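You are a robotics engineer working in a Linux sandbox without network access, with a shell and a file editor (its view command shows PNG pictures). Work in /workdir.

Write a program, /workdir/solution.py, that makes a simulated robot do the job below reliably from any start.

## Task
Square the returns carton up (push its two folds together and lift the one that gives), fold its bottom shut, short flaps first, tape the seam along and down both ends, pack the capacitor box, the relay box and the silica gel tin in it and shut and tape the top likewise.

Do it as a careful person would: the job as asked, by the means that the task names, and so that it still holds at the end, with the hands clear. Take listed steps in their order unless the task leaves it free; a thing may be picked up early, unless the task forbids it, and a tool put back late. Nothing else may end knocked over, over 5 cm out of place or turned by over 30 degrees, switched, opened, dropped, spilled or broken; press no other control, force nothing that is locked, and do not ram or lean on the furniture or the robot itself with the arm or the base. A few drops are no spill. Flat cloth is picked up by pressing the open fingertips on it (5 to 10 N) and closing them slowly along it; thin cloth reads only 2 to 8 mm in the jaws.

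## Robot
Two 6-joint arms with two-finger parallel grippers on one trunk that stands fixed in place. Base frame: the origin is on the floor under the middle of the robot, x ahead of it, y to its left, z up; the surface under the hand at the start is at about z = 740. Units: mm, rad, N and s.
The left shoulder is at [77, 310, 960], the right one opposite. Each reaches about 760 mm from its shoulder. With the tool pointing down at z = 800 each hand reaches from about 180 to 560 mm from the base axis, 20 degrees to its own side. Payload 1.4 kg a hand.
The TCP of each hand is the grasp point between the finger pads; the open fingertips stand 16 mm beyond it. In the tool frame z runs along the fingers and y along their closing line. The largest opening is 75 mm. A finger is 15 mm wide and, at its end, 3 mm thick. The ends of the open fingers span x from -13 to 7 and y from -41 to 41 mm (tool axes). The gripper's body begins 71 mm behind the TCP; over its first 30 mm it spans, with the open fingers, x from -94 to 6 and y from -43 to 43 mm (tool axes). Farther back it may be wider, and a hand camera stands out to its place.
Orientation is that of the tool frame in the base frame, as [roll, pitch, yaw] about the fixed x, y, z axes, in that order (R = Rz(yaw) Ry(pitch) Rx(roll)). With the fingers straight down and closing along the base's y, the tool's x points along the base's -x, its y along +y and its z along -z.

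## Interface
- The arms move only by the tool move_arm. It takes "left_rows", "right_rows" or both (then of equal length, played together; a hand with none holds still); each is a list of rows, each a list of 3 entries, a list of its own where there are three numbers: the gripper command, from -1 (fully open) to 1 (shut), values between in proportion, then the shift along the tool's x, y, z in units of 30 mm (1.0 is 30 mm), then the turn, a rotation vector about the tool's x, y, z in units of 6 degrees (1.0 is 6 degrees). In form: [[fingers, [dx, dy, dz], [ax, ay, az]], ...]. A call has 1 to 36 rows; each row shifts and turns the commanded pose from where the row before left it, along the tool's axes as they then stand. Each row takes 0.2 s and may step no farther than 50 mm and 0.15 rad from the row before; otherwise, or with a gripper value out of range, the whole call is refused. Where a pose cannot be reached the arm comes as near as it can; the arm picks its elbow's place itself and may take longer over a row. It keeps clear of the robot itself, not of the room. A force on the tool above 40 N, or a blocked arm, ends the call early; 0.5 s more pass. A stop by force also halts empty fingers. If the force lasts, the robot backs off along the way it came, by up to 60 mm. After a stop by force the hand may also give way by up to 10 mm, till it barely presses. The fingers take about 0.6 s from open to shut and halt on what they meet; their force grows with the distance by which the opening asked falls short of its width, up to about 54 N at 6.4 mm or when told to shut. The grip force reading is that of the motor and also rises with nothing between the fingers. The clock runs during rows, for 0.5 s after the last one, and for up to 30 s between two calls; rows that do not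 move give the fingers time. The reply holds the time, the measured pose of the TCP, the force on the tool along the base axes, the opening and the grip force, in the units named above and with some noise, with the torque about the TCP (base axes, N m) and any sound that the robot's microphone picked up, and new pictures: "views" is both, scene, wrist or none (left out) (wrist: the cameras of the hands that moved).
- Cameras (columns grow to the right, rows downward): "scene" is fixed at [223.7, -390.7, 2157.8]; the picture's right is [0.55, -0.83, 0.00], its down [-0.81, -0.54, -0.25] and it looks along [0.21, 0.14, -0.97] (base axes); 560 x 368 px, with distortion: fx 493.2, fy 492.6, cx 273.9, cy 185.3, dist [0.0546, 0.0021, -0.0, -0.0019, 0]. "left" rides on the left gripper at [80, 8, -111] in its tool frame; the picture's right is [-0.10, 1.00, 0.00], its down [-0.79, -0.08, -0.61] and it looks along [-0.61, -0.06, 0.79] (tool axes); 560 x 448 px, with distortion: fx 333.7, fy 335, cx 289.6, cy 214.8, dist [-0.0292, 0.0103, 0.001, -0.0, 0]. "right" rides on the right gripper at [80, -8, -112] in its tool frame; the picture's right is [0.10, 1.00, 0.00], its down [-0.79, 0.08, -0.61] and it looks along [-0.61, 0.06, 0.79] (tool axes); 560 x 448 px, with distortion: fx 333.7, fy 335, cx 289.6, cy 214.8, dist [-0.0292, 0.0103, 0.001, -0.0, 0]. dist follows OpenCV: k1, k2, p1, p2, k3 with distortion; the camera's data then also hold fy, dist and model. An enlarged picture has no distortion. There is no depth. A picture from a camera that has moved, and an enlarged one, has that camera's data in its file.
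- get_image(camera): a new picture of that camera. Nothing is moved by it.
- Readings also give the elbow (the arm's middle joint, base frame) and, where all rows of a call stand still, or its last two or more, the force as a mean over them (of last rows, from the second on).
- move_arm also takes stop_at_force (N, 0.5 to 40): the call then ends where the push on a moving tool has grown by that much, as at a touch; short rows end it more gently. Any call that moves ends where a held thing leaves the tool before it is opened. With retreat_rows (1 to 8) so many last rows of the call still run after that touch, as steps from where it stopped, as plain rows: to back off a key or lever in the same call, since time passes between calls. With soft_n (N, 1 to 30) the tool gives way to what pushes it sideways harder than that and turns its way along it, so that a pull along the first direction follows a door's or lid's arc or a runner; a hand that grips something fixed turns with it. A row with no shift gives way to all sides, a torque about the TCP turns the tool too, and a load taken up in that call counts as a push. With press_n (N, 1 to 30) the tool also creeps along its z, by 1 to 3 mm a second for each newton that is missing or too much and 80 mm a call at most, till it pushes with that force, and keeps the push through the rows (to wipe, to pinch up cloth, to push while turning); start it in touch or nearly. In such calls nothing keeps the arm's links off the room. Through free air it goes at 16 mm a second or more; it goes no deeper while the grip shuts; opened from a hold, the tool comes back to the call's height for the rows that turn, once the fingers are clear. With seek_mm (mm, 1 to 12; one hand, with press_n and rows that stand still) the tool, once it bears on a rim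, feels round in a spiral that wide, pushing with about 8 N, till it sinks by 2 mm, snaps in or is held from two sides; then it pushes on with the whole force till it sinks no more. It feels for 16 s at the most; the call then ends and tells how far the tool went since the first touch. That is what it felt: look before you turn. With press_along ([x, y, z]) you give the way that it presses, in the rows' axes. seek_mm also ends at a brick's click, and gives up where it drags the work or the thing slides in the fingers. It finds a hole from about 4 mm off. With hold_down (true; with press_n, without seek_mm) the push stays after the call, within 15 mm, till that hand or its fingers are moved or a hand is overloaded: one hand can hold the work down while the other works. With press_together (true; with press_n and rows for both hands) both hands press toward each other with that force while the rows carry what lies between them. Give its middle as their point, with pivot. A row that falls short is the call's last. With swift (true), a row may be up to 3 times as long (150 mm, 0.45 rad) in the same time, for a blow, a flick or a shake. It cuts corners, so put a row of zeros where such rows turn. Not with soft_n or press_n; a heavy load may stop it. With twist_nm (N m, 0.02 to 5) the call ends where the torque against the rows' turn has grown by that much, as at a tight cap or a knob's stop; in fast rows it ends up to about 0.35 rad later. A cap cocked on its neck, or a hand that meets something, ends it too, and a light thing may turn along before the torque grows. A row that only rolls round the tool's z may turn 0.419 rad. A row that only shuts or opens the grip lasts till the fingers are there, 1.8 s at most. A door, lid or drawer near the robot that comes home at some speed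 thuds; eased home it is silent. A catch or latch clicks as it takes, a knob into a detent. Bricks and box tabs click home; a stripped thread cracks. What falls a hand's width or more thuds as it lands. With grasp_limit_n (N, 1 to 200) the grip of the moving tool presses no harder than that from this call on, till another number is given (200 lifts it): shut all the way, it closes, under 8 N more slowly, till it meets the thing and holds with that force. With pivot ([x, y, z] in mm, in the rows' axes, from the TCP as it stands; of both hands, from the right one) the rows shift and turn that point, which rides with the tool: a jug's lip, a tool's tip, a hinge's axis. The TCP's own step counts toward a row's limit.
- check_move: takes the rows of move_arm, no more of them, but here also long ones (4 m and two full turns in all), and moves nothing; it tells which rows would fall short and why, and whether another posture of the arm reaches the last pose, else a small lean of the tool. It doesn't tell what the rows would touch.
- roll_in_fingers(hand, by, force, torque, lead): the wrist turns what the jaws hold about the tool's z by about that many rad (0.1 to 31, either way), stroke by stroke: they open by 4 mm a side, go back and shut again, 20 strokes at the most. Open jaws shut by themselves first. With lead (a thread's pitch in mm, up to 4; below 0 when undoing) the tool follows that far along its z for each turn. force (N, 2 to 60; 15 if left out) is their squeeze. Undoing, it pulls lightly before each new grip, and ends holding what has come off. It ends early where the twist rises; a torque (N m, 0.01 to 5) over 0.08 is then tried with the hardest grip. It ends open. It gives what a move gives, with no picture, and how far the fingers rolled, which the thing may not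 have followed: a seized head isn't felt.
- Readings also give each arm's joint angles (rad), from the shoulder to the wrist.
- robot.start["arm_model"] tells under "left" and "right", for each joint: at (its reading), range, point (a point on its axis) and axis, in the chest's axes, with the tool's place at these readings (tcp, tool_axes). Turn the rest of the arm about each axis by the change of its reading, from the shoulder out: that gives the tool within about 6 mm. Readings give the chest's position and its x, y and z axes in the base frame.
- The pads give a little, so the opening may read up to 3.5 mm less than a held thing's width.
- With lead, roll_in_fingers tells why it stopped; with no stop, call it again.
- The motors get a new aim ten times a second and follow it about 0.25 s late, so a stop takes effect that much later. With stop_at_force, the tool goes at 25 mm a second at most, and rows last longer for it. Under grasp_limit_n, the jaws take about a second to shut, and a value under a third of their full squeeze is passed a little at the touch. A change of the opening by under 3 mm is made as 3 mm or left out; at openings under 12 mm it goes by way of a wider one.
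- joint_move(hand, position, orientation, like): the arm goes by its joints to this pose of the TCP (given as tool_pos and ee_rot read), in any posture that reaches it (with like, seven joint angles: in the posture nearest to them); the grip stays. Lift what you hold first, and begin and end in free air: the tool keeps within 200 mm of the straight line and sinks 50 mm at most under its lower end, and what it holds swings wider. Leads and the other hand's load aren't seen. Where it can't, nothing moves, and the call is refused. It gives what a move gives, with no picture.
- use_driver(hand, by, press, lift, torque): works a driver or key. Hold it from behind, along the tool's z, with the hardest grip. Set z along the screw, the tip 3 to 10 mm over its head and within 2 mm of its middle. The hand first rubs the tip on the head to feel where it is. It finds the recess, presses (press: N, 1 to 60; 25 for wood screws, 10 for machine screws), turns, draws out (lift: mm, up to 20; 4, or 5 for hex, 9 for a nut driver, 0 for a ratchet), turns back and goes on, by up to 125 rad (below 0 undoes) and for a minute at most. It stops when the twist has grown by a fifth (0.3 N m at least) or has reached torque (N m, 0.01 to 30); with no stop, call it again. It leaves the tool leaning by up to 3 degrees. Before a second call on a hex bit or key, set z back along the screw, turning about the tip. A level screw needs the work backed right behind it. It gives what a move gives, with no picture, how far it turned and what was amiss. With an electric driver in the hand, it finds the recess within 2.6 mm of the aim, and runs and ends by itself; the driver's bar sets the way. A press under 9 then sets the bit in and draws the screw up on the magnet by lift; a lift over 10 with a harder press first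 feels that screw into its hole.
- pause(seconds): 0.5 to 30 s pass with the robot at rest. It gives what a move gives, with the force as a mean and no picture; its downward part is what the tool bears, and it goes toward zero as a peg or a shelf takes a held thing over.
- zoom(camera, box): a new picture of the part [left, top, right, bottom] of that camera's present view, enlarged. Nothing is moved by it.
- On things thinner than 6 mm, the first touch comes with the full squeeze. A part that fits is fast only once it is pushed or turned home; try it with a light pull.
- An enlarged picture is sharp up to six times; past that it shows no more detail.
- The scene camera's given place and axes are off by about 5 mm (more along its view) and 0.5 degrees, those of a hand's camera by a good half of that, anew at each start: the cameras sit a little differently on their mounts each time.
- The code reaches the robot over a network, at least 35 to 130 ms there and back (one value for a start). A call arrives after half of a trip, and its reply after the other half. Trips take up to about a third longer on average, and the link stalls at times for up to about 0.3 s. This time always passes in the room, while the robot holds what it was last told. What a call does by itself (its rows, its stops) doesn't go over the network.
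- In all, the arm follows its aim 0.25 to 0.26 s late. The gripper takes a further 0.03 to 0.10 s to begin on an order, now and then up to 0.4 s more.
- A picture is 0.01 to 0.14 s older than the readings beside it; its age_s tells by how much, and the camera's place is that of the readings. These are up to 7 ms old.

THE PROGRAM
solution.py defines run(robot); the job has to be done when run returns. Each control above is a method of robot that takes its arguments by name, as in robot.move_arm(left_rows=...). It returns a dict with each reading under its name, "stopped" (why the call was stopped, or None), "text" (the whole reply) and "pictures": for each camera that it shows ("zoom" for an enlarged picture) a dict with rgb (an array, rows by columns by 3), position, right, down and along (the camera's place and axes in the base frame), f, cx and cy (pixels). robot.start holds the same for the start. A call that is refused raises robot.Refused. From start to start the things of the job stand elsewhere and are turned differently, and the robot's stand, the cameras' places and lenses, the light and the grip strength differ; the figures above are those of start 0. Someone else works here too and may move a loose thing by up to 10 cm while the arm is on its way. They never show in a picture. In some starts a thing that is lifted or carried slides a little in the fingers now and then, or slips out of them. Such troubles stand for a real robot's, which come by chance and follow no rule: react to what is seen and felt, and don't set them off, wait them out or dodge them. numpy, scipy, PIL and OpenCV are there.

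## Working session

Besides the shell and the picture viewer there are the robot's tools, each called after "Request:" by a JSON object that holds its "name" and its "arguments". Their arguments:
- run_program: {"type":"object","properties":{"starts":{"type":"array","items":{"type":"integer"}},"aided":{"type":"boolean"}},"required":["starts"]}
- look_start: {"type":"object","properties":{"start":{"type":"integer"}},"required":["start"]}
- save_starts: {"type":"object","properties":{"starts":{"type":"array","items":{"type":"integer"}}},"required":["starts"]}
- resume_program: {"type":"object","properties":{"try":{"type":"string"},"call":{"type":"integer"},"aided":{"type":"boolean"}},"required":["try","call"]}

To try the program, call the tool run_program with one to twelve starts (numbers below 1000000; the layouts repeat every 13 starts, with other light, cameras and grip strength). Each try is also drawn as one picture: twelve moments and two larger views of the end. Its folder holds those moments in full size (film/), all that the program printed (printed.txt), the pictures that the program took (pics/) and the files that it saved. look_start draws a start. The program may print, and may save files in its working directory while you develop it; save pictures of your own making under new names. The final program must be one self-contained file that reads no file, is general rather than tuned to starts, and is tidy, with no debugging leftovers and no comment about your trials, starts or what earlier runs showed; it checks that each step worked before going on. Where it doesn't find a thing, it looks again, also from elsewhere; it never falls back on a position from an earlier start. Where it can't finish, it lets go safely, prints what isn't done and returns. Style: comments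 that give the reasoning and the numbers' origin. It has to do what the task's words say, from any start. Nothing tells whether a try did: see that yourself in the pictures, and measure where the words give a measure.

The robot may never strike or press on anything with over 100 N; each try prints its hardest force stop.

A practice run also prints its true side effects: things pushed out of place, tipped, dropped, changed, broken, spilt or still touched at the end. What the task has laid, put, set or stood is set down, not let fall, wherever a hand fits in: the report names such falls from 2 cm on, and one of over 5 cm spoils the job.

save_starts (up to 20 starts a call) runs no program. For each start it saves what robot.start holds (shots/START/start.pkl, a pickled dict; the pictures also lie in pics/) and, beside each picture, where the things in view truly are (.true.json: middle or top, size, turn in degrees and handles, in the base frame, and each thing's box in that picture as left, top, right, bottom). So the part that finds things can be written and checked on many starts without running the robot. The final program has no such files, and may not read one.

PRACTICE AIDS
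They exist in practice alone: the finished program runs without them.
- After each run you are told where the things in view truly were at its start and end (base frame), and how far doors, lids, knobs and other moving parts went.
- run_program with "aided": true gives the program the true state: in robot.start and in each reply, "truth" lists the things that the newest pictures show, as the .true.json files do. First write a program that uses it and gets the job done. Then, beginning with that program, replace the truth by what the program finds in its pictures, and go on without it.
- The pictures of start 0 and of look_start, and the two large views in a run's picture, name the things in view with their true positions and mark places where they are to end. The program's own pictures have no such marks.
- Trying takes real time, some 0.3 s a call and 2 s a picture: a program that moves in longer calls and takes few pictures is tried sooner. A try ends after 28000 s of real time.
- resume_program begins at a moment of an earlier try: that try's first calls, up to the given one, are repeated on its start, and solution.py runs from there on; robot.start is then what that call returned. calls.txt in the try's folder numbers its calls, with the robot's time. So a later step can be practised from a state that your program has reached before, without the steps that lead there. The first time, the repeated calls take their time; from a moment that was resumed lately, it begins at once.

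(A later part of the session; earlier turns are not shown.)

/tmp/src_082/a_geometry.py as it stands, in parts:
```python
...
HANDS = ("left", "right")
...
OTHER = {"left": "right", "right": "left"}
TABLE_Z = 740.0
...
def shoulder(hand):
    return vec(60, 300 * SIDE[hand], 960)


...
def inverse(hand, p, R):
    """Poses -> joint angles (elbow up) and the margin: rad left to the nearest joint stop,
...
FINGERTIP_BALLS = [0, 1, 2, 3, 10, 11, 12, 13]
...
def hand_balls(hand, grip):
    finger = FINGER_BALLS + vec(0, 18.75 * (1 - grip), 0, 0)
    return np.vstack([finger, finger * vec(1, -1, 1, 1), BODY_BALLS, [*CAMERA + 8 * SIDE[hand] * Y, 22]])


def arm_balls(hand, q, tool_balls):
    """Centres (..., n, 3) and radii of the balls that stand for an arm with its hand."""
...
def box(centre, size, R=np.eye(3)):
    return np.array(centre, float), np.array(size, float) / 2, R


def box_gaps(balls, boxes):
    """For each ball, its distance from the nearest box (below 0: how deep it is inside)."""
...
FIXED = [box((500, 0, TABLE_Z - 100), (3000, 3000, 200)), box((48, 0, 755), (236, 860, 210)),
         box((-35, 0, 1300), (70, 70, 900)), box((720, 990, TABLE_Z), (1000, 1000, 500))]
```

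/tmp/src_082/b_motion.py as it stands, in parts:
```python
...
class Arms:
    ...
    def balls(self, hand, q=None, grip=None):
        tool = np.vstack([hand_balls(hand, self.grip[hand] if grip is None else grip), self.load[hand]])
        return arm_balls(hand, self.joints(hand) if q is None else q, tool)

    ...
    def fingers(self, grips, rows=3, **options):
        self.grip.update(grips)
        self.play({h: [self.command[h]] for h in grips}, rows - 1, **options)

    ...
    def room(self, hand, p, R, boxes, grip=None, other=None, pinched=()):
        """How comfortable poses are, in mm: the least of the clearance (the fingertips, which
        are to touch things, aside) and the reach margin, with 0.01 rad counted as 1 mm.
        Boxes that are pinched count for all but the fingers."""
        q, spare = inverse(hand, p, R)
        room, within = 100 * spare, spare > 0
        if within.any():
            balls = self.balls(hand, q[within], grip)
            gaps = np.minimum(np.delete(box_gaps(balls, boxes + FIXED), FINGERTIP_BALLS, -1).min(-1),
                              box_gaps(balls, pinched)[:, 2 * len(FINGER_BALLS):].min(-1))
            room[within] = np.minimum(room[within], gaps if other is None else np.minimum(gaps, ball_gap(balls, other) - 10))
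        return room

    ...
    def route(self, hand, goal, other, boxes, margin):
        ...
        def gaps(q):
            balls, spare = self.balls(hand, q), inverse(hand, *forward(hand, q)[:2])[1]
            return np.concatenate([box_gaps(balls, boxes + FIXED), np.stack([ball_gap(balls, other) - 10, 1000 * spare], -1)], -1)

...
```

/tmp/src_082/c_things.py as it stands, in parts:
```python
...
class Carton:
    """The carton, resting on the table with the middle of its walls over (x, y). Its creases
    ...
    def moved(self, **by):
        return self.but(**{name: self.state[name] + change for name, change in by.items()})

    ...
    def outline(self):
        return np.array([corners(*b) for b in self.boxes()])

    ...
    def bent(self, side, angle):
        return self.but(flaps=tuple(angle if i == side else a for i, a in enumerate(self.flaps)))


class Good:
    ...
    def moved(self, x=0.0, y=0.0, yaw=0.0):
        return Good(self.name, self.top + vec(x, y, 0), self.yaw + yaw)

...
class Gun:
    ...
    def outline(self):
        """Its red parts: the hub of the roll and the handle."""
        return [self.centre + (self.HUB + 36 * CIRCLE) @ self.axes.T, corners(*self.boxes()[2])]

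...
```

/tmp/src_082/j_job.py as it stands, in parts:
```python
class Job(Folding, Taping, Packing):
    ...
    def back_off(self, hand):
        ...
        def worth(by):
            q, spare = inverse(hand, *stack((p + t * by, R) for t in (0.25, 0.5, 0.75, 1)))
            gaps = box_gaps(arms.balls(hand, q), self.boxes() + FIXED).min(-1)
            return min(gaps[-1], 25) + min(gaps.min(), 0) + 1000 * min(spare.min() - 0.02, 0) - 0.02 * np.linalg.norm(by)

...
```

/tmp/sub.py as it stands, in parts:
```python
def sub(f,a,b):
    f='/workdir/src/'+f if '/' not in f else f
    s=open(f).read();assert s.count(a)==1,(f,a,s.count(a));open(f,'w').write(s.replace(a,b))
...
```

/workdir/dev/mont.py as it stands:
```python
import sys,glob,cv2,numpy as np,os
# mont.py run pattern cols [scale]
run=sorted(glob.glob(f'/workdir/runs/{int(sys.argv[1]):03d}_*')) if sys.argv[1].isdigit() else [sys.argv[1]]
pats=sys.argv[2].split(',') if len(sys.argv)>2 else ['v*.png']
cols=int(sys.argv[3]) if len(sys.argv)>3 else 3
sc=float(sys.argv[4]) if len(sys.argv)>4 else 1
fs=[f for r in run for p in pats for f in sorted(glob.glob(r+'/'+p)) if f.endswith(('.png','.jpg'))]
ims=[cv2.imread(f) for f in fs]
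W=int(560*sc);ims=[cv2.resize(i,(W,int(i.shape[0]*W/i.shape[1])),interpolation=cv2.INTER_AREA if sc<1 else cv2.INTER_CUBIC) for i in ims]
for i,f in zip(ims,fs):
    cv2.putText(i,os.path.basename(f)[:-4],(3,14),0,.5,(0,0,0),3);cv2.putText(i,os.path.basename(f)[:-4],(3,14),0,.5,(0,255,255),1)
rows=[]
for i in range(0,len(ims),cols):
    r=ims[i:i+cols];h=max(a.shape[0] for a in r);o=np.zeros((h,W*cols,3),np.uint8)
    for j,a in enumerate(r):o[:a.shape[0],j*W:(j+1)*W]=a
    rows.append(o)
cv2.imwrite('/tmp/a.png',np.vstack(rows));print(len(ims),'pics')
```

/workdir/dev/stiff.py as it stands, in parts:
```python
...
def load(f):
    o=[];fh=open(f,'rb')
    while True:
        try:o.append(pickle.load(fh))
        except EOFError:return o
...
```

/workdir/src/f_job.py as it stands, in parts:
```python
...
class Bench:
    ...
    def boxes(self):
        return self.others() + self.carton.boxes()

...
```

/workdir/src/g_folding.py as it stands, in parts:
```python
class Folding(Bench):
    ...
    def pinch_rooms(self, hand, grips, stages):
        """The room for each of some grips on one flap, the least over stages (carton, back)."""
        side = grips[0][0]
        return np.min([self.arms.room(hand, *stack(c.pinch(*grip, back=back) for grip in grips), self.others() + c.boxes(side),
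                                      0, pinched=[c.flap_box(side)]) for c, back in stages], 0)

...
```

```bash
cd /workdir; python3 dev/trace.py 082_start84 165 177 | cut -c1-250; cat dev/trace.py
```

```text
170 | [ 348.4  -61.2 1005.2] cmd [ 348  -62 1006] F[0 0 0] w56.6 | [ 453.3 -312.1 1039.3] cmd [ 452 -312 1040] F[0 0 0] w29.6
173 | [ 353.5 -118.3  989.4] cmd [ 355 -119  989] F[-1  2  0] w56.6 | [ 453.3 -312.1 1039.4] cmd [ 452 -312 1040] F[0 1 1] w29.6
176 | [ 353.9 -119.4  989. ] cmd [ 355 -119  989] F[ 1  0 -1] w0.0 | [ 453.3 -312.1 1039.4] cmd [ 452 -312 1040] F[0 1 0] w29.6
177 | [ 353.9 -119.4  989. ] cmd [ 354 -119  989] F[0 1 0] w0.0 | [ 453.3 -312.1 1039.4] cmd [ 452 -312 1040] F[-1  0  0] w29.6
# trace.py RUN_startS t0 t1: tips per call
import sys;sys.path.insert(0,'/workdir/dev')
from dbg import *
f=open(f'/workdir/runs/{sys.argv[1]}/log.pkl','rb');t0,t1=map(float,sys.argv[2:4]);hs=[h for h in HANDS if len(sys.argv)<5 or h[0] in sys.argv[4]]
try:
  while 1:
    c,g,r=pickle.load(f)
    if r['clock']>t1:break
    if r['clock']>t0:
        o=f"{r['clock']:.0f}"
        for h in hs:
            R=Rotation.from_euler('xyz',r[h+'_ee_rot']).as_matrix();p=vec(*r[h+'_tool_pos'])+R@FINGERTIP
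            o+=f" | {p.round(1)} cmd {(c[h][0]+c[h][1]@FINGERTIP).round().astype(int)} F{np.round(r[h+'_wrist_force']).astype(int)} w{r[h+'_grip_width']}"
        print(o)
except EOFError:pass
```

```bash
cd /workdir; python3 dev/mont.py runs/082_start84 'v013*.jpg,v014*.jpg,v015*.jpg' 3
```

```text
3 pics
```

View /tmp/a.png

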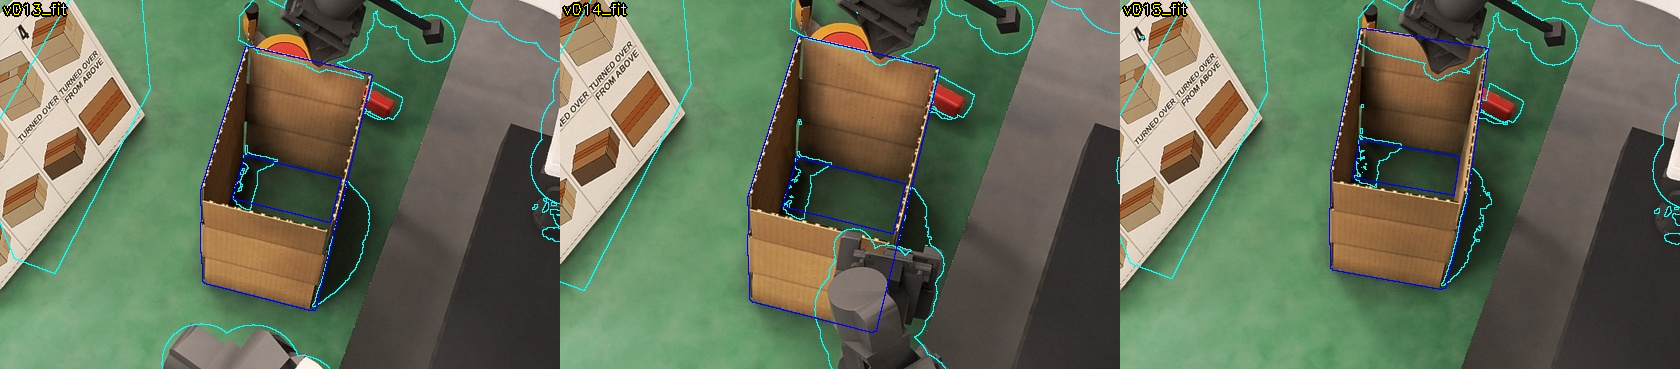

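```bash
cd /workdir; cat dev/dbg.py | head -60; cat /tmp/t6.py; cat /tmp/t5.py
```

```text
# development harness: loads the parts of the program and adds logging
import sys,glob,pickle,os
for _f in sorted(glob.glob('/workdir/src/*.py')):
    exec(compile(open(_f).read(),_f,'exec'),globals())
np.set_printoptions(precision=1,suppress=True,linewidth=170)
from lib import project,ray as _ray,onz
_play=Arms.play
WORLD=[]
def _logged(s,paths,settle=1,**k):
    for h,v in paths.items():
        q,m=inverse(h,np.array([a for a,b in v]),np.array([b for a,b in v]))
        if m.min()<.02:print('WARN reach',h,round(m.min(),2),q[m.argmin()]/DEG)
        d=box_gaps(s.balls(h,q),FIXED+WORLD);d[:,[0,1,2,3,10,11,12,13]]=99
        if d.min()<0 and 'stop_at_force' not in k:print('WARN hits',h,round(d.min()),'ball',np.unravel_index(d.argmin(),d.shape)[1],'row',np.unravel_index(d.argmin(),d.shape)[0],'of',len(v))
    n=max(len(v) for v in paths.values())
    B=[s.balls(h,np.array([inverse(h,*paths[h][min(i,len(paths[h])-1)])[0] if h in paths else s.joints(h) for i in range(n)])) for h in HANDS]
    if ball_gap(*B).min()<3:print('WARN arms',round(ball_gap(*B).min()))
    ok=_play(s,paths,settle,**k)
    ex=[l for l in s.reading['text'].split('\n') if l and not l.startswith(('clock','left_','right_','chest')) and 'allow a turn' not in l and 'as was asked' not in l and not re.fullmatch(r'stops so far: \d+.{0,25}',l)]
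    if ex:print('   |',*[e[:170] for e in ex])
    pickle.dump((dict(s.command),dict(s.grip),{k:v for k,v in s.reading.items() if k not in('pictures','truth')}),open('log.pkl','ab'))
    return ok
Arms.play=_logged
def quiet(): sys.stdout=open('out.txt','w',buffering=1)
def resumed(robot,run):
    a=Arms(robot);f=open(glob.glob(f'/workdir/runs/{run:03d}_*' if isinstance(run,int) else f'/workdir/runs/{run}')[0]+'/log.pkl','rb')
    try:
        while True:
            x=pickle.load(f);c,r=x[0],x[-1];g=x[1] if len(x)==3 else {h:1 for h in HANDS}
            if r['clock']<=robot.start['clock']+.3:a.command,a.grip=c,g
    except EOFError:pass
    return a
def one(a,tag,hs=HANDS):
    o=f"{tag} t={a.reading['clock']:.0f}"
    for h in hs:
        o+=f" | {h[0]} {np.round(a.point(h)).astype(int)} e={np.round(a.pose(h)[0]-a.command[h][0]).astype(int)} F={np.round(a.force(h)).astype(int)}"
        if .5<a.width(h)<74:o+=f" w={a.width(h)}"
    print(o)
def truth(a):
    t=a.robot.check_move(right_rows=[[a.grip['right'],[0,0,0],[0,0,0]]]).get('truth') or []
    return {x['name'].replace('returns carton','').strip() or 'carton':x for x in t}
def state(a,tag='',gun=False):
    t=truth(a);o=[]
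    for n,x in sorted(t.items()):
        if 'now' in x:
            if abs(x['now'])>=2 and n!='back wall' and not(n=='right wall' and 'left wall' in t):o.append(''.join(w[0] for w in n.replace('back','k').split()).upper()+f"={x['now']:.0f}")
        elif n=='carton' or gun and 'gun' in n:o.append(f"{n[-3:]}={np.array(x['centre']).astype(int)} y{x['yaw']:.0f} t{x['tilt']}")
        elif 'tape' in n and 'gun' not in n:o.append(str(x))
    print('   S',tag,*o);return t
_n=[0]
def save(a,p,name):
    _n[0]+=1;f=f'v{_n[0]:02d}_{name}';cv2.imwrite(f+'.png',p['rgb'][:,:,::-1]);pickle.dump((p,{k:v for k,v in a.reading.items() if k!='pictures'}),open(f+'.pkl','wb'))
def look(a,pt,size=400,name='s'):
    if not hasattr(a,'sc'):a.sc=a.robot.start['pictures'].get('scene') or a.robot.get_image(camera='scene')['pictures']['scene']
    c=a.sc;u=project(c,pt);w=size*c['f']/((pt-c['position'])@c['along'])/2;hh,ww=c['rgb'].shape[:2];w2=min(w*ww/hh,ww/2);w=min(w,hh/2)
    x=np.clip(u[0],w2,ww-w2);y=np.clip(u[1],w,hh-w)
    save(a,a.robot.zoom(camera='scene',box=[int(x-w2),int(y-w),int(x+w2),int(y+w)])['pictures']['zoom'],name)
def wrist(a,h,name='w'): save(a,a.robot.get_image(camera=h)['pictures'][h],name)
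def sleeve(O,M,th=90,bot=(0,0,0,0),top=(0,0,0,0)):
    import geo
import sys,os;sys.path.insert(0,'/workdir/dev')
from dbg import *
for st in sys.argv[1:]:
    job=pickle.load(open(f'/workdir/runs/081_start{st}/ck_2.pkl','rb'))[0]
    self=job;arms=job.arms;lying=job.carton;print(st,{k:np.round(v) for k,v in job.carton.state.items() if np.isscalar(v)}, job.table.near)
    upright = self.free_spot(lying.but(pitch=90, skew=max(lying.skew, 70)))
    edge = lying.but(pitch=45).outline()[..., 2].argmin()
    start, end = (c.outline().reshape(-1, 3)[edge] for c in (lying, upright))
    way = []
    for pitch in (0, 12, 24, 36, 48, 58, 68, 78, 87):
        t = min(pitch / 58, 1)
        c = lying.moved(pitch=pitch, yaw=t * (upright.yaw - lying.yaw), skew=t * (upright.skew - lying.skew))
        x, y, _ = start + t * (end - start) - c.outline().reshape(-1, 3)[edge]
        way.append(c.moved(x=x, y=y).bent(FAR, np.interp(pitch, (0, 12, 75, 87), (-15,-5,7,19))))
    stages = [(c, 0) for c in way[::2]] + [(way[0], 60), (way[-1], 65)]
    grips = list(itertools.product([FAR], range(-90, 91, 30), range(-75, 76, 15), (1, -1)))
    for hand in HANDS:
        R=np.array([self.pinch_rooms(hand, grips, [s]) for s in stages])
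        for sel in (slice(None),slice(0,5)):
            for k in np.argsort(-R[sel].min(0))[:2]:print('  ',hand,grips[k],R[:,k].round())
import sys,os,re;sys.path.insert(0,'/workdir/dev')
from dbg import *
job=pickle.load(open('/workdir/runs/081_start65/ck_1.pkl','rb'))[0];arms=job.arms
job.goods={};job.gun=None
def best(hand,carton,side,along,stages,sgn):
    def pose(stance, angle, off=3.0, up=0.0):
        heading, lean, tilt = stance
        hinge, _, out, normal = carton.flap(side, angle)
        return tip(hand, down(carton.yaw - SIDE[hand] * (90 + heading), lean, tilt), hinge + 60 * out - (off+sgn*10) * normal + along * carton.u + up * Z)
    options = vec(*itertools.product(range(-45, 46, 15), range(15, 71, 9), range(-35, 21, 9)))
    other_half = box(carton.at(SIDE[hand] * 275 + along, 0, 300), (400, 600, 600), carton.frame)
    rooms = np.min([arms.room(hand, *pose(options.T, *st), carton.bent(side,st[0]).boxes() + [other_half], 1) for st in stages], 0)
    b=np.argmax(np.minimum(rooms, 12) - np.abs(options - vec(0, 33, -8)) @ vec(0.08, 0.04, 0.1))
    return options[b],rooms[b].round(1)
for under in (OPEN,SHUT):
  for spot in ((450,-190,5),(470,-205,5),(420,-265,-1)):
    c=Carton(*spot,under=under);print(spot,under[0])
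    for al in (0,-30,-55,-75):
        st=((0,-42,55),(0,-42),(-10,-3),(-28,-3))
        c2=c.but(flaps=(90,88,27,88));st2=((19,28,12),(19,),(60,),(90,),(90,3,75))
        print('  ',al,'flare',best('left',c,NEAR,al,st,-1),best('right',c,FAR,al,st,-1),'far',best('left',c2,FAR,al-30,st2,1))
    c2=c.but(flaps=(-7,88,62,88));print('   near',best('right',c2,NEAR,45,((-15,28,12),(-15,),(30,),(60,),(90,),(90,3,75)),1))
print('=========')
for under in (OPEN,SHUT):
  for spot in ((450,-190,5),(470,-205,5),(435,-175,9),(420,-265,-1)):
    c=Carton(*spot,under=under,flaps=(-7,75,-7,75));print(spot,under[0])
    c2=c.but(flaps=(27,88,90,88));st2=((19,28,12),(19,),(60,),(90,),(90,3,75))
    print('   L near',*[best('left',c2,NEAR,al,st2,1) for al in (-45,-65,-85)])
    c2=c.but(flaps=(62,88,-7,88));print('   R far',best('right',c2,FAR,45,((-15,28,12),(-15,),(30,),(60,),(90,),(90,3,75)),1),
      'pinch',[job.pinch_rooms('left',[(NEAR,-103,74,1)],[(c.bent(NEAR,a),b)]).round()[0] for a,b in ((-28,0),(-7,60),(0,0),(30,0),(62,0),(62,65))])
    for side,s in ((FAR,-1),(NEAR,1)):
        def bf(heading, height):
            return place("right", down(c.yaw + heading, 39, 0, 180), vec(-53, 0, -25), c.at(0, 38*s, c.top() - 6 + height))
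        swept = [c.bent(side, angle).flap_box(side) for angle in (0, 16, 32, 48)]+[c.flap_box((side+2)%4)]
        print('   hold',side,[round(arms.least_room('right',[bf(h,up) for up in (48,-12)],swept,1)) for h in range(62,125,6)])
```

```bash
cd /workdir; for s in 76 78 82 87; do echo "--- $s"; grep -A14 '^== 2' runs/082_start$s/out.txt | cut -c1-200; grep -B3 '^== 2' runs/082_start$s/out.txt | cut -c1-200; done; grep -n -i 'reach\|short' runs/082_start78/calls.txt | head; tail -5 runs/082_start78/calls.txt | cut -c1-400
```

```text
--- 76
== 2 stand it up call=65 t=108 real=197 cpu=12
   grip right (2, 0, -15, 1) 5.613588796250157 [ 450. -190.  876.]
Trying to stand it up: a pose is out of the right arm's reach.
  back_off:28 t=114 | l [ 385  210 1036] e=[-1 -1  0] F=[1 0 0]
  back_off:29 t=115 | l [ 385  210 1036] e=[-1 -1  0] F=[0 0 1]
  back_off:28 t=116 | r [ 467 -396  910] e=[ 0 -1 -1] F=[ 0  0 -1]
  back_off:29 t=120 | r [ 468 -397  972] e=[ 1 -2  0] F=[-1  0  0]
   fit v012_fit C(453,-213,y3,p0,s66) 0.020
  look t=120 C(453,-213,y3,p0,s66)
   T  [ 449 -174  742] y3 t0 mid=[ 451. -210.] LW=65
   fit v013_fit G(546,-585,y-1) 0.035
   grip right (2, 0, -15, 1) 5.429654145312046 [ 450. -190.  876.]
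Trying to stand it up: a pose is out of the right arm's reach.
  back_off:28 t=126 | l [ 384  210 1035] e=[-1  0  0] F=[3 0 1]
  back_off:29 t=127 | l [ 384  210 1035] e=[-2  0  0] F=[1 0 1]
   fit v011_fit C(454,-214,y3,p0,s66) 0.021
  look t=108 C(454,-214,y3,p0,s66)
   T  [ 449 -174  742] y3 t0 mid=[ 451. -210.] LW=65
== 2 stand it up call=65 t=108 real=197 cpu=12
--- 78
== 2 stand it up call=76 t=129 real=230 cpu=13
   grip left (2, 30, -60, -1) 10.928203230275386 [ 450. -190.  876.]
   | stopped in row 30 (left hand): the arm was blocked (arm near the other arm); the commanded pose is now the measured one
Trying to stand it up: an arm was stopped on its way.
  back_off:28 t=140 | l [ 237 -258  969] e=[0 0 0] F=[ 0  0 -1] w=56.3
  back_off:29 t=141 | l [ 237 -258  969] e=[0 0 0] F=[0 0 0] w=56.3
  back_off:28 t=142 | r [ 320 -521 1037] e=[ 0 -1  0] F=[-2  1 -1]
  back_off:29 t=143 | r [ 320 -521 1037] e=[ 0 -1  0] F=[0 0 0]
   fit v012_fit C(367,-263,y3,p0,s67) 0.015
  look t=151 C(367,-263,y3,p0,s67)
   T  LW=64
   fit v013_fit G(480,-594,y-0) 0.113
   grip left (2, 30, -60, -1) 10.9282032302755 [ 450. -190.  876.]
   | left hand out of reach, approached as far as the arm can: row 19 (row 19: the arm would meet the other arm; short by 5.0 mm and 0.017 rad)
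Trying to stand it up: an arm was stopped on its way.
   fit v011_fit C(367,-263,y3,p0,s67) 0.014
  look t=129 C(367,-263,y3,p0,s67)
   T  LW=64
== 2 stand it up call=76 t=129 real=230 cpu=13
--- 82
== 2 stand it up call=70 t=126 real=214 cpu=14
   grip left (2, 30, -60, -1) 3.8325318884039064 [ 434. -230.  876.]
   | stopped in row 28 (left hand): the arm was blocked (arm near the other arm); the commanded pose is now the measured one
Trying to stand it up: an arm was stopped on its way.
  back_off:28 t=137 | l [ 244 -278  937] e=[0 0 0] F=[ 0 -1 -1] w=56.3
  back_off:29 t=138 | l [ 244 -278  937] e=[0 0 0] F=[0 0 0] w=56.3
  back_off:28 t=139 | r [ 231 -595 1038] e=[1 0 0] F=[-1 -1  1]
  back_off:29 t=140 | r [ 231 -595 1038] e=[1 0 0] F=[-1 -1  0]
   fit v012_fit C(397,-286,y5,p0,s74) 0.021
  look t=147 C(397,-286,y5,p0,s74)
   T  [ 392 -258  742] y5 t0 mid=[ 394. -282.] LW=73
   fit v013_fit G(444,-709,y9) 0.072
   grip left (2, 30, -60, -1) 3.820577396034139 [ 434. -230.  876.]
   | left hand out of reach, approached as far as the arm can: row 20 (row 20: the arm would meet the other arm; short by 8.0 mm and 0.017 rad)
Trying to stand it up: an arm was stopped on its way.
   fit v011_fit C(397,-286,y5,p0,s74) 0.023
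  look t=126 C(397,-286,y5,p0,s74)
   T  [ 392 -258  742] y5 t0 mid=[ 394. -282.] LW=73
== 2 stand it up call=70 t=126 real=214 cpu=14
--- 87
== 2 stand it up call=95 t=170 real=280 cpu=17
   grip left (2, 30, -60, -1) 10.928203230275258 [ 450. -190.  876.]
   | left hand out of reach, approached as far as the arm can: row 22 (row 22: the arm would meet the other arm; short by 5.0 mm and 0.017 rad)
Trying to stand it up: an arm was stopped on its way.
  back_off:28 t=183 | l [ 252 -300  945] e=[ 0  0 -1] F=[0 0 1] w=56.7
   | left hand out of reach, approached as far as the arm can: row 2 (row 2: the arm would meet the other arm; short by 4.0 mm and 0.0 rad)
  back_off:29 STOP t=184 | l [ 251 -300  956] e=[0 0 0] F=[0 0 0] w=56.7
  back_off:28 t=185 | r [ 322 -517 1036] e=[1 0 0] F=[-1  2  0]
  back_off:29 t=186 | r [ 322 -517 1036] e=[1 0 0] F=[ 0  0 -1]
   fit v014_fit C(393,-302,y2,p0,s64) 0.012
  look t=193 C(393,-302,y2,p0,s64)
   T  [ 385 -252  742] y3 t0 mid=[ 387. -295.] LW=60
   fit v015_fit G(509,-658,y14) 0.098
   grip left (2, 30, -60, -1) 10.928203230275258 [ 450. -190.  876.]
   | left hand out of reach, approached as far as the arm can: row 24 (row 24: the arm would meet the other arm; short by 15.0 mm and 0.035 rad)
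   fit v013_fit C(393,-302,y2,p0,s63) 0.012
  look t=170 C(393,-302,y2,p0,s63)
   T  [ 385 -252  742] y3 t0 mid=[ 387. -295.] LW=60
== 2 stand it up call=95 t=170 real=280 cpu=17
124 205.8 s move_arm
125 206.8 s move_arm
126 207.8 s move_arm
127 208.8 s move_arm
128 208.9 s check_move
```

```bash
cd /workdir; cat > /tmp/t8.py <<'E'
import sys,os;sys.path.insert(0,'/workdir/dev')
from dbg import *
for st in (78,82,87):
    f=open(f'/workdir/runs/082_start{st}/log.pkl','rb');n=0
    try:
      while 1:
        c,g,r=pickle.load(f)
        if 'other arm' in r['text']:
            B={}
            for h in HANDS:
                R=Rotation.from_euler('xyz',r[h+'_ee_rot']).as_matrix();p=vec(*r[h+'_tool_pos'])
                q=inverse(h,p,R)[0];B[h]=arm_balls(h,q,hand_balls(h,g[h]))
            a,b=B['left'],B['right']
            d=np.linalg.norm(a[0][:,None]-b[0],axis=-1)-a[1][:,None]-b[1]
            i,j=np.unravel_index(d.argmin(),d.shape)
            ds=np.linalg.norm((a[0]-shoulder('right'))[:,:2],axis=1)-a[1];k=ds.argmin()
            print(st,round(r['clock']),'gap',d.min().round(),i,j,a[0][i].round(),b[0][j].round(),len(a[1]),'| shoulder',ds.min().round(),k,a[0][k].round(), q/DEG)
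            n+=1
            if n>3:break
    except EOFError:pass
E
python3 /tmp/t8.py; python3 dev/mont.py runs/082_start78 'film/08*,film/09*,film/07*,film/1*' 3
```

```text
78 139 gap 30.0 19 45 [ 122. -243.  968.] [  76. -313.  986.] 48 | shoulder 72.0 19 [ 122. -243.  968.] [-40.2   0.8  88.8  65.1   0.2  -0.3]
78 160 gap 31.0 19 45 [ 118. -251.  963.] [  83. -328.  981.] 48 | shoulder 64.0 19 [ 118. -251.  963.] [-50.5  38.3  65.   69.1  23.6  53.3]
78 179 gap 33.0 19 45 [ 109. -245.  960.] [  83. -328.  981.] 48 | shoulder 62.0 19 [ 109. -245.  960.] [-50.3  37.6  66.4  68.3  23.6  53.6]
78 197 gap 37.0 19 45 [  94. -240.  952.] [  83. -328.  981.] 48 | shoulder 57.0 19 [  94. -240.  952.] [-50.2  37.6  66.2  68.3  23.6  53.6]
82 136 gap 28.0 19 45 [ 131. -266.  960.] [  70. -318.  986.] 48 | shoulder 67.0 19 [ 131. -266.  960.] [-59.9   0.9  88.5  65.5   0.   -0.2]
82 164 gap 31.0 19 45 [ 128. -262.  955.] [  72. -320.  986.] 48 | shoulder 65.0 20 [ 120. -249.  962.] [-60.    7.2  92.4  80.1  -0.1  -0.5]
82 190 gap 32.0 19 45 [ 126. -260.  953.] [  72. -320.  986.] 48 | shoulder 65.0 19 [ 126. -260.  953.] [-59.8   7.   92.7  79.9  -0.1  -0.4]
82 216 gap 30.0 19 45 [ 129. -264.  954.] [  72. -320.  986.] 48 | shoulder 66.0 20 [ 122. -250.  961.] [-59.6   7.1  92.6  80.   -0.4  -0.2]
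87 182 gap 22.0 20 45 [ 130. -270.  947.] [  76. -313.  986.] 48 | shoulder 62.0 20 [ 130. -270.  947.] [-39.8   0.9  88.8  65.4  -0.1   0.1]
87 184 gap 17.0 20 45 [ 129. -270.  957.] [  76. -313.  986.] 48 | shoulder 61.0 20 [ 129. -270.  957.] [-39.8   1.   88.6  65.5  -0.1   0.1]
87 206 gap 14.0 9 45 [ 143. -272.  978.] [  91. -318.  981.] 48 | shoulder 53.0 20 [ 115. -261.  913.] [-30.8  36.1  69.7  54.3 -14.8 -90.5]
87 207 gap 14.0 9 45 [ 143. -272.  978.] [  91. -318.  981.] 48 | shoulder 53.0 20 [ 115. -261.  912.] [-30.8  36.1  69.6  54.3 -14.8 -90.5]
5 pics
```

View /tmp/a.png

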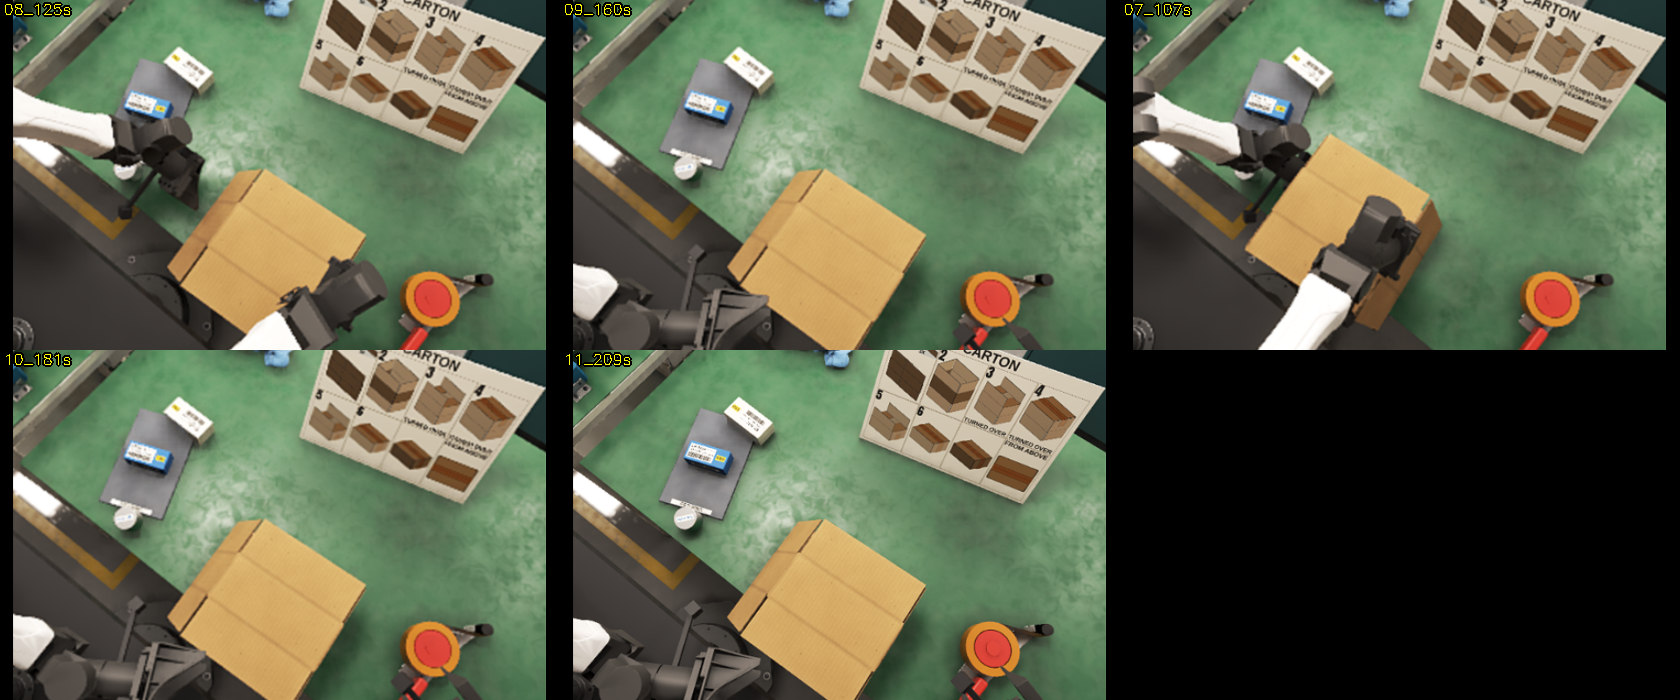

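```bash
cd /workdir; cat dev/sub.py; python3 - <<'E'
import sys;sys.path.insert(0,'dev')
from sub import *
sub('a_geometry.py','''         box((-35, 0, 1300), (70, 70, 900)), box((720, 990, TABLE_Z), (1000, 1000, 500))]''','''         box((-35, 0, 1300), (70, 70, 900)), box((720, 990, TABLE_Z), (1000, 1000, 500))]


def arm_gaps(hand, balls, boxes):
    """Like box_gaps, with all that is fixed. The robot also stops a hand 72 mm from the other shoulder."""
    return np.minimum(box_gaps(balls, boxes + FIXED), np.linalg.norm(balls[0] - shoulder(OTHER[hand]), axis=-1) - balls[1] - 72)''')
sub('b_motion.py','''        Boxes that are pinched count for all but the fingers."""''','''        In a pinch, the fingers are clear of all but the boxes that are pinched."""''')
sub('b_motion.py','''            gaps = np.minimum(np.delete(box_gaps(balls, boxes + FIXED), FINGERTIP_BALLS, -1).min(-1),''','''            gaps = np.minimum(np.delete(arm_gaps(hand, balls, boxes), [] if pinched else FINGERTIP_BALLS, -1).min(-1),''')
sub('b_motion.py','''np.concatenate([box_gaps(balls, boxes + FIXED), np.stack''','''np.concatenate([arm_gaps(hand, balls, boxes), np.stack''')
sub('j_job.py','''box_gaps(arms.balls(hand, q), self.boxes() + FIXED).min(-1)''','''arm_gaps(hand, arms.balls(hand, q), self.boxes()).min(-1)''')
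E
cat > /tmp/t6.py <<'E'
import sys,os;sys.path.insert(0,'/workdir/dev')
from dbg import *
job=pickle.load(open(f'/workdir/runs/082_start78/ck_2.pkl','rb'))[0];job.goods={};job.gun=None;job.table.tall=[]
self=job;arms=job.arms
def rooms(lying,hand,hover=60):
    upright = Carton(450,-190,5,skew=max(lying.skew, 70))
    edge = lying.but(pitch=45).outline()[..., 2].argmin()
    start, end = (c.outline().reshape(-1, 3)[edge] for c in (lying, upright))
    way = []
    for pitch in (0, 12, 24, 36, 48, 58, 68, 78, 87):
        t = min(pitch / 58, 1)
        c = lying.moved(pitch=pitch, yaw=t * (upright.yaw - lying.yaw), skew=t * (upright.skew - lying.skew))
        x, y, _ = start + t * (end - start) - c.outline().reshape(-1, 3)[edge]
        way.append(c.moved(x=x, y=y).bent(FAR, np.interp(pitch, (0, 12, 75, 87), (-15,-5,7,19))))
    stages = [(c, 0) for c in way[::2]] + [(way[-1], 65)]
    grips = list(itertools.product([FAR], range(-90, 91, 30), range(-60, 61, 15), (1, -1)))
    a=self.pinch_rooms(hand, grips, stages)
    b=self.pinch_rooms(hand, [(*g,-15) for g in grips], [(lying,hover),(lying,0)])
    r=np.minimum(a,b);return r.max(),grips[r.argmax()]
for yaw in (3,18):
  for y in range(-60,-341,-40):
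    print(yaw,y,' '.join('%3d/%3d'%tuple(rooms(Carton(x,y,yaw,0,66),h)[0] for h in HANDS) for x in range(360,521,20)))
E
OMP_NUM_THREADS=1 python3 /tmp/t6.py
```

```text
def sub(f,a,b):
    f='/workdir/src/'+f if '/' not in f else f
    s=open(f).read();assert s.count(a)==1,(f,a,s.count(a));open(f,'w').write(s.replace(a,b))
def cut(f,a,b,new):
    f='/workdir/src/'+f if '/' not in f else f
    s=open(f).read();i=s.index(a);j=s.index(b,i) if b else len(s);open(f,'w').write(s[:i]+new+s[j:])
3 -60   6/  8   6/ 13   6/ 14   6/ 17   6/ 21   6/ 27   6/ 27   6/ 27   7/ 27
3 -100   7/  4   6/  7   6/ 14   7/ 17   8/ 19   9/ 23  10/ 23  10/ 23  10/ 23
3 -140   8/ -5   8/  9   9/ 14  10/ 17  10/ 19  10/ 19  10/ 19  10/ 19  10/ 19
3 -180   8/ -1   8/  0   9/  6  10/ 10  10/  9  10/ 13  10/ 12  10/ 14  10/ 18
3 -220   8/ -9   8/ -8   9/ -3  10/  6  10/  5  10/  6  10/  6  10/  6  10/  6
3 -260   8/ -8   8/ -8   9/ -8  10/ -5  10/ -1  10/ -1  10/ -1  10/ -1  10/  1
3 -300  -5/ -8  -5/ -7   7/ -5   8/  2  10/  5  10/  4  10/  5  10/  6  10/  6
3 -340 -28/ -1 -15/ -1  -5/  2  -5/  6   8/ 10  10/ 14  10/ 13  10/ 15  10/ 18
18 -60   2/  8   8/ 10   9/ 14  10/ 15  10/ 18  10/ 19  10/ 19  10/ 19  10/ 19
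18 -100   1/ -3   8/  6   9/  6  10/  6  10/  6  10/  6  10/  6  10/  9  10/ 14
18 -140   3/ -7   8/ -2   9/  2  10/  1  10/ -1  10/ -1  10/  0  10/  4  10/ 10
18 -180   0/ -8   8/ -8   9/ -5  10/ -1  10/ -1  10/  0  10/  5  10/  6  10/ 11
18 -220 -11/ -7  -3/ -5   6/ -1   8/  6  10/  6  10/  7  10/ 10  10/ 15  10/ 19
18 -260 -27/ -1 -18/ -1  -7/  6  -5/  6   0/ 12  10/ 16  10/ 19  10/ 19  10/ 19
18 -300  -8/  6  -8/  6 -13/  7 -13/ 14 -12/ 14  -4/ 19   8/ 19   8/ 20   8/ 20
18 -340  -8/ 14  -8/ 14  -9/ 14  -9/ 19 -11/ 19 -12/ 19  -5/ 20   1/ 20  -1/ 25
```

```bash
cd /workdir; for s in 76 78 79 82 87; do echo "--- $s"; sed -n '1,/^== 2/p' runs/082_start$s/out.txt | grep -E 'fit|shove|rim|Trying' | cut -c1-170; done; sed -n '/^== 2/,$p' runs/082_start79/out.txt | head -70 | cut -c1-170
```

```text
--- 76
   fit v001_fit C(512,-239,y-0,p0,s2) 0.017
   rim v002_rim rel([526 130 782],y-90) 0.97
   rim v003_rim cap([641  67 788],y-45) 0.95
   rim v004_rim sil([411 113 793],y1) 0.94
   fit v007_fit G(547,-591,y0) 0.089
  shove C(458,-280,y2,p0,s2) -> C(458,-280,y2,p0,s2) [(array([-160., -100.,   10.]), array([ 0.4,  0. , -0.9])), (array([160., 100.,  10.]), array([ 0. ,  0.4, -0.9]))]
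   fit v008_fit C(523,-230,y-0,p0,s2) 0.021
   fit v009_fit C(461,-279,y1,p0,s2) 0.021
   fit v010_fit C(459,-279,y1,p0,s2) 0.021
   fit v011_fit C(454,-214,y3,p0,s66) 0.021
--- 78
   fit v001_fit C(488,-230,y-25,p0,s2) 0.028
   rim v002_rim rel([480 158 782],y-70) 0.93
   rim v003_rim cap([611 144 788],y88) 0.96
   rim v004_rim sil([335  88 793],y1) 0.70
   fit v007_fit G(481,-597,y0) 0.136
  shove C(380,-320,y2,p0,s2) -> C(380,-320,y2,p0,s2) [(array([-160., -100.,   10.]), array([ 0.4,  0.3, -0.8])), (array([160., 100.,  10.]), array([ 0.,  0., -1.]))]
   fit v008_fit C(487,-236,y-25,p0,s2) 0.009
   fit v009_fit C(380,-326,y2,p0,s2) 0.022
   fit v010_fit C(380,-329,y2,p0,s2) 0.010
   fit v011_fit C(367,-263,y3,p0,s67) 0.014
--- 79
   fit v001_fit C(389,-197,y-25,p0,s2) 0.016
   rim v002_rim rel([358 198 782],y78) 0.96
   rim v003_rim cap([479 157 788],y34) 0.96
   rim v004_rim sil([316  99 793],y1) 0.92
   fit v007_fit G(378,-548,y-11) 0.036
  shove C(500,-220,y-8,p0,s2) -> C(500,-220,y-8,p0,s2) [(array([-160., -100.,   10.]), array([ 0.4,  0. , -0.9])), (array([160., 100.,  10.]), array([ 0. ,  0.4, -0.9]))]
   fit v008_fit C(391,-201,y-25,p0,s2) 0.012
   fit v009_fit C(498,-222,y-8,p0,s2) 0.018
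   fit v010_fit C(498,-226,y-8,p0,s2) 0.013
   fit v011_fit C(506,-153,y-7,p0,s76) 0.010
--- 82
   fit v001_fit C(422,-357,y-9,p0,s2) 0.016
   rim v002_rim rel([453  66 782],y70) 0.96
   rim v003_rim cap([505 -36 788],y65) 0.96
   rim v004_rim sil([297 135 793],y1) 0.94
   fit v007_fit G(444,-705,y11) 0.143
  shove C(400,-360,y2,p0,s2) -> C(400,-360,y2,p0,s2) [(array([-160., -100.,   10.]), array([ 0.4,  0. , -0.9])), (array([160., 100.,  10.]), array([ 0. ,  0.4, -0.9]))]
   fit v008_fit C(422,-362,y-9,p0,s2) 0.029
   fit v009_fit C(405,-361,y2,p0,s2) 0.033
   fit v010_fit C(405,-364,y2,p0,s2) 0.029
   fit v011_fit C(397,-286,y5,p0,s74) 0.023
--- 87
   fit v001_fit C(547,-299,y84,p0,s2) 0.014
   rim v002_rim rel([475  75 782],y85) 0.97
   rim v003_rim cap([613  11 788],y-34) 0.72
   rim v004_rim sil([356  63 793],y0) 0.95
   fit v007_fit G(511,-662,y13) 0.118
  shove C(400,-360,y2,p0,s2) -> C(452,-342,y31,p0,s2) [(array([-160.,  100.,   10.]), array([ 0.4, -0.3, -0.8])), (array([  80., -100.,   10.]), array([ 0.4,  0. , -0.9])
   fit v008_fit C(544,-308,y84,p0,s2) 0.012
   fit v009_fit C(464,-349,y34,p0,s2) 0.018
  shove C(400,-360,y2,p0,s2) -> C(400,-360,y2,p0,s2) [(array([-160.,    0.,   10.]), array([ 0.4,  0.3, -0.8])), (array([160.,   0.,  10.]), array([ 0.4,  0. , -0.9]))]
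   fit v010_fit C(465,-349,y34,p0,s2) 0.010
   fit v011_fit C(401,-356,y1,p0,s2) 0.023
   fit v012_fit C(401,-358,y1,p0,s2) 0.021
   fit v013_fit C(393,-302,y2,p0,s63) 0.012
== 2 stand it up call=68 t=120 real=203 cpu=14
   grip right (2, 0, 0, 1) 25.372065291074282 [ 450. -190.  876.]
   fit v012_fit C(505,-153,y-7,p0,s76) 0.009
  take_flaps:117 t=130 | r [ 404 -159  907] e=[-1 -2  0] F=[-1  0  2] w=56.5
  take_flaps:118 t=133 | r [ 405 -162  911] e=[ 0 -5  3] F=[0 0 0] w=2.7
  stand_up:203 t=139 | r [ 514 -201  986] e=[6 1 6] F=[1 0 5] w=2.7
  leave_flaps:126 t=140 | r [ 511 -202  984] e=[3 0 4] F=[-1  0  1] w=29.8
  leave_flaps:127 t=142 | r [ 485 -205 1039] e=[ 1  0 -2] F=[ 0  0 -1] w=29.6
   fit v013_fit C(504,-189,y1,p90,s77) 0.063
  look t=147 C(504,-189,y1,p90,s77)
   T  [ 409 -172  876] y0 t90 mid=[ 494. -190.] LW=78
== 3 square it up call=78 t=147 real=246 cpu=18
   grip (3, 0, -45, -1, -24) 17.99802239606595
   grip (1, 0, 30, 1, 0) 30.524433528234514
   fit v014_fit C(504,-189,y1,p90,s77) 0.066
  take_flaps:117 t=156 | l [514 -73 980] e=[-1  0  2] F=[-1  0  0] w=56.7 | r [ 515 -313  975] e=[-2  1  1] F=[0 0 1] w=56.7
  take_flaps:118 t=159 | l [521 -61 978] e=[ 6 12 -1] F=[1 3 4] w=5.5 | r [ 514 -323  974] e=[-2 -9  0] F=[ 2 -3  3] w=2.7
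  twist:158 t=163 | l [476 -47 983] e=[-1 17 -1] F=[-1  5  1] w=4.2 | r [ 455 -316  981] e=[  9 -10   1] F=[ 2 -2  1] w=2.7
   T  [ 375 -250  880] y-6 t89 mid=[ 452. -210.] LBF=-15 LW=124
  twist:160 t=182 | l [457 -57 977] e=[ 3 13 -1] F=[2 1 4] w=4.0 | r [ 475 -329  978] e=[  4 -17   3] F=[ 2 -5  3] w=2.7
   T  [ 358 -221  878] y5 t90 mid=[ 445. -217.] LBF=-16 LW=88
  leave_flaps:126 t=183 | l [453 -68 978] e=[ 0  3 -1] F=[-1  1  0] w=30.0 | r [ 473 -312  976] e=[ 1 -2  1] F=[0 0 1] w=29.6
  leave_flaps:127 t=185 | l [ 425  -73 1042] e=[ 0  1 -2] F=[ 0  0 -1] w=30.0 | r [ 453 -312 1038] e=[ 1  0 -2] F=[ 0  1 -1] w=29.6
   fit v015_fit C(447,-200,y9,p90,s81) 0.084
  look t=188 C(447,-200,y9,p90,s81)
   T  [ 351 -205  876] y8 t90 mid=[ 438. -203.] LW=83
Trying to square it up: the carton does not stay square.
  let_go:40 t=191 | l [315 231 984] e=[ 1 -1  0] F=[1 0 0] w=44.9
  back_off:28 t=192 | l [316 232 984] e=[0 0 0] F=[-2  1 -2] w=44.9
  back_off:29 t=192 | l [316 232 984] e=[0 0 0] F=[-1  0 -1] w=44.9
  let_go:40 t=194 | r [ 379 -416 1037] e=[0 0 0] F=[1 0 1] w=44.7
  back_off:28 t=195 | r [ 379 -416 1037] e=[0 0 0] F=[ 1 -1  1] w=44.7
  back_off:29 t=196 | r [ 379 -416 1037] e=[0 0 0] F=[ 0 -1  1] w=44.7
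   fit v016_fit C(448,-200,y8,p90,s83) 0.079
  look t=196 C(448,-200,y8,p90,s83)
   T  [ 351 -205  876] y8 t90 mid=[ 438. -203.] LW=83
   fit v017_fit G(379,-544,y-10) 0.059
== 4 fold the bottom's short flaps call=103 t=199 real=345 cpu=21
   fit v018_fit C(448,-200,y8,p90,s83) 0.077
  take_flaps:117 t=207 | l [ 348 -115  988] e=[-1  1 -1] F=[0 1 0] w=56.1
  take_flaps:118 t=210 | l [ 349 -116  988] e=[ 0  0 -1] F=[0 0 0] w=2.5
   grip right 2 [  0.  33. -26.] 14.715363124277523
  flare:242 t=222 | l [ 328 -112  974] e=[ 8  8 -7] F=[ 5 -1  0] w=2.5 | r [ 548 -179  978] e=[-14   2  -4] F=[-7  0  0]
   T  KBF=-5 [ 372 -188  877] y15 t90 mid=[ 459. -189.] FBF=-30 LW=74
  flare:244 t=226 | l [ 343 -115  987] e=[ 1  2 -2] F=[0 2 0] w=2.5 | r [ 501 -187 1047] e=[0 1 0] F=[-3  0 -2]
   T  [ 354 -202  877] y10 t90 mid=[ 441. -200.] FBF=-12 LW=81
  leave_flaps:126 t=227 | l [ 341 -116  989] e=[0 1 0] F=[0 0 0] w=30.4
  leave_flaps:127 t=229 | l [ 332  -55 1007] e=[2 0 0] F=[ 1 -1  0] w=30.4
   fit v019_fit C(449,-198,y8,p90,s83) 0.114
  look t=235 C(449,-198,y8,p90,s83)
   T  [ 354 -202  876] y10 t90 mid=[ 441. -200.] FBF=-12 LW=81
   grip (3, 0, -30, -1, -24) 19.524448728103323
   grip (1, 0, 30, 1, 0) 29.590929734342318
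   fit v020_fit C(449,-198,y8,p90,s83) 0.139
  take_flaps:117 t=242 | l [444 -85 980] e=[ 1 -3  4] F=[ 0 -1  1] w=56.5 | r [ 476 -318  975] e=[-1  1  1] F=[ 0 -1  1] w=56.1
  take_flaps:118 t=245 | l [443 -61 973] e=[ 0 21 -3] F=[-3  8  6] w=2.9 | r [ 478 -334  975] e=[  1 -14   0] F=[ 2 -5  1] w=2.7
  twist:158 t=248 | l [470 -48 975] e=[-4 19 -5] F=[-1  5 -1] w=2.7 | r [ 453 -318  981] e=[  6 -11   1] F=[-2 -3 -1] w=2.7
   T  [ 388 -243  881] y-8 t90 mid=[ 466. -205.] FBF=-12 LBF=-22 LW=125
  twist:160 t=267 | l [451 -54 972] e=[ 0 18 -4] F=[2 3 7] w=2.7 | r [ 474 -329  978] e=[  2 -17   3] F=[ 0 -6  2] w=2.7
   T  [ 377 -221  878] y4 t90 mid=[ 464. -216.] FBF=-12 LBF=-21 LW=89
  leave_flaps:126 t=268 | l [448 -71 976] e=[-2  1  0] F=[-1  1 -1] w=29.6 | r [ 473 -315  976] e=[ 2 -4  1] F=[ 2 -1  1] w=29.8
  leave_flaps:127 t=270 | l [ 430  -75 1041] e=[-1 -1  1] F=[-1  2 -1] w=29.6 | r [ 453 -312 1038] e=[ 1  0 -2] F=[1 0 1] w=29.6
   fit v021_fit C(463,-205,y7,p90,s84) 0.134
  look t=273 C(463,-205,y7,p90,s84)
   T  [ 369 -210  876] y7 t90 mid=[ 456. -209.] FBF=-12 LBF=-7 LW=84
   grip {'left': array([ 0., 10., 40.]), 'right': array([ 0., 20., 20.])} {'left': array([45., 30., 30.]), 'right': array([90., 10., 30.])} [2, 10]
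   fit v022_fit C(463,-206,y7,p90,s84) 0.135
  fold_short_flaps:289 t=288 | l [ 472 -172  937] e=[ 19 -31  47] F=[-4  5 21] | r [ 476 -269  889] e=[0 2 1] F=[0 0 1]
   T  KTF=-23 [ 287 -209  876] y78 t95 mid=[ 372. -208.] FBF=-12 LW=12
  fold_short_flaps:291 t=312 | l [ 450 -132  977] e=[ 0  0 -1] F=[ 2 -2  2] | r [ 477 -280  978] e=[ 1 -1  0] F=[-2  0  0]
```

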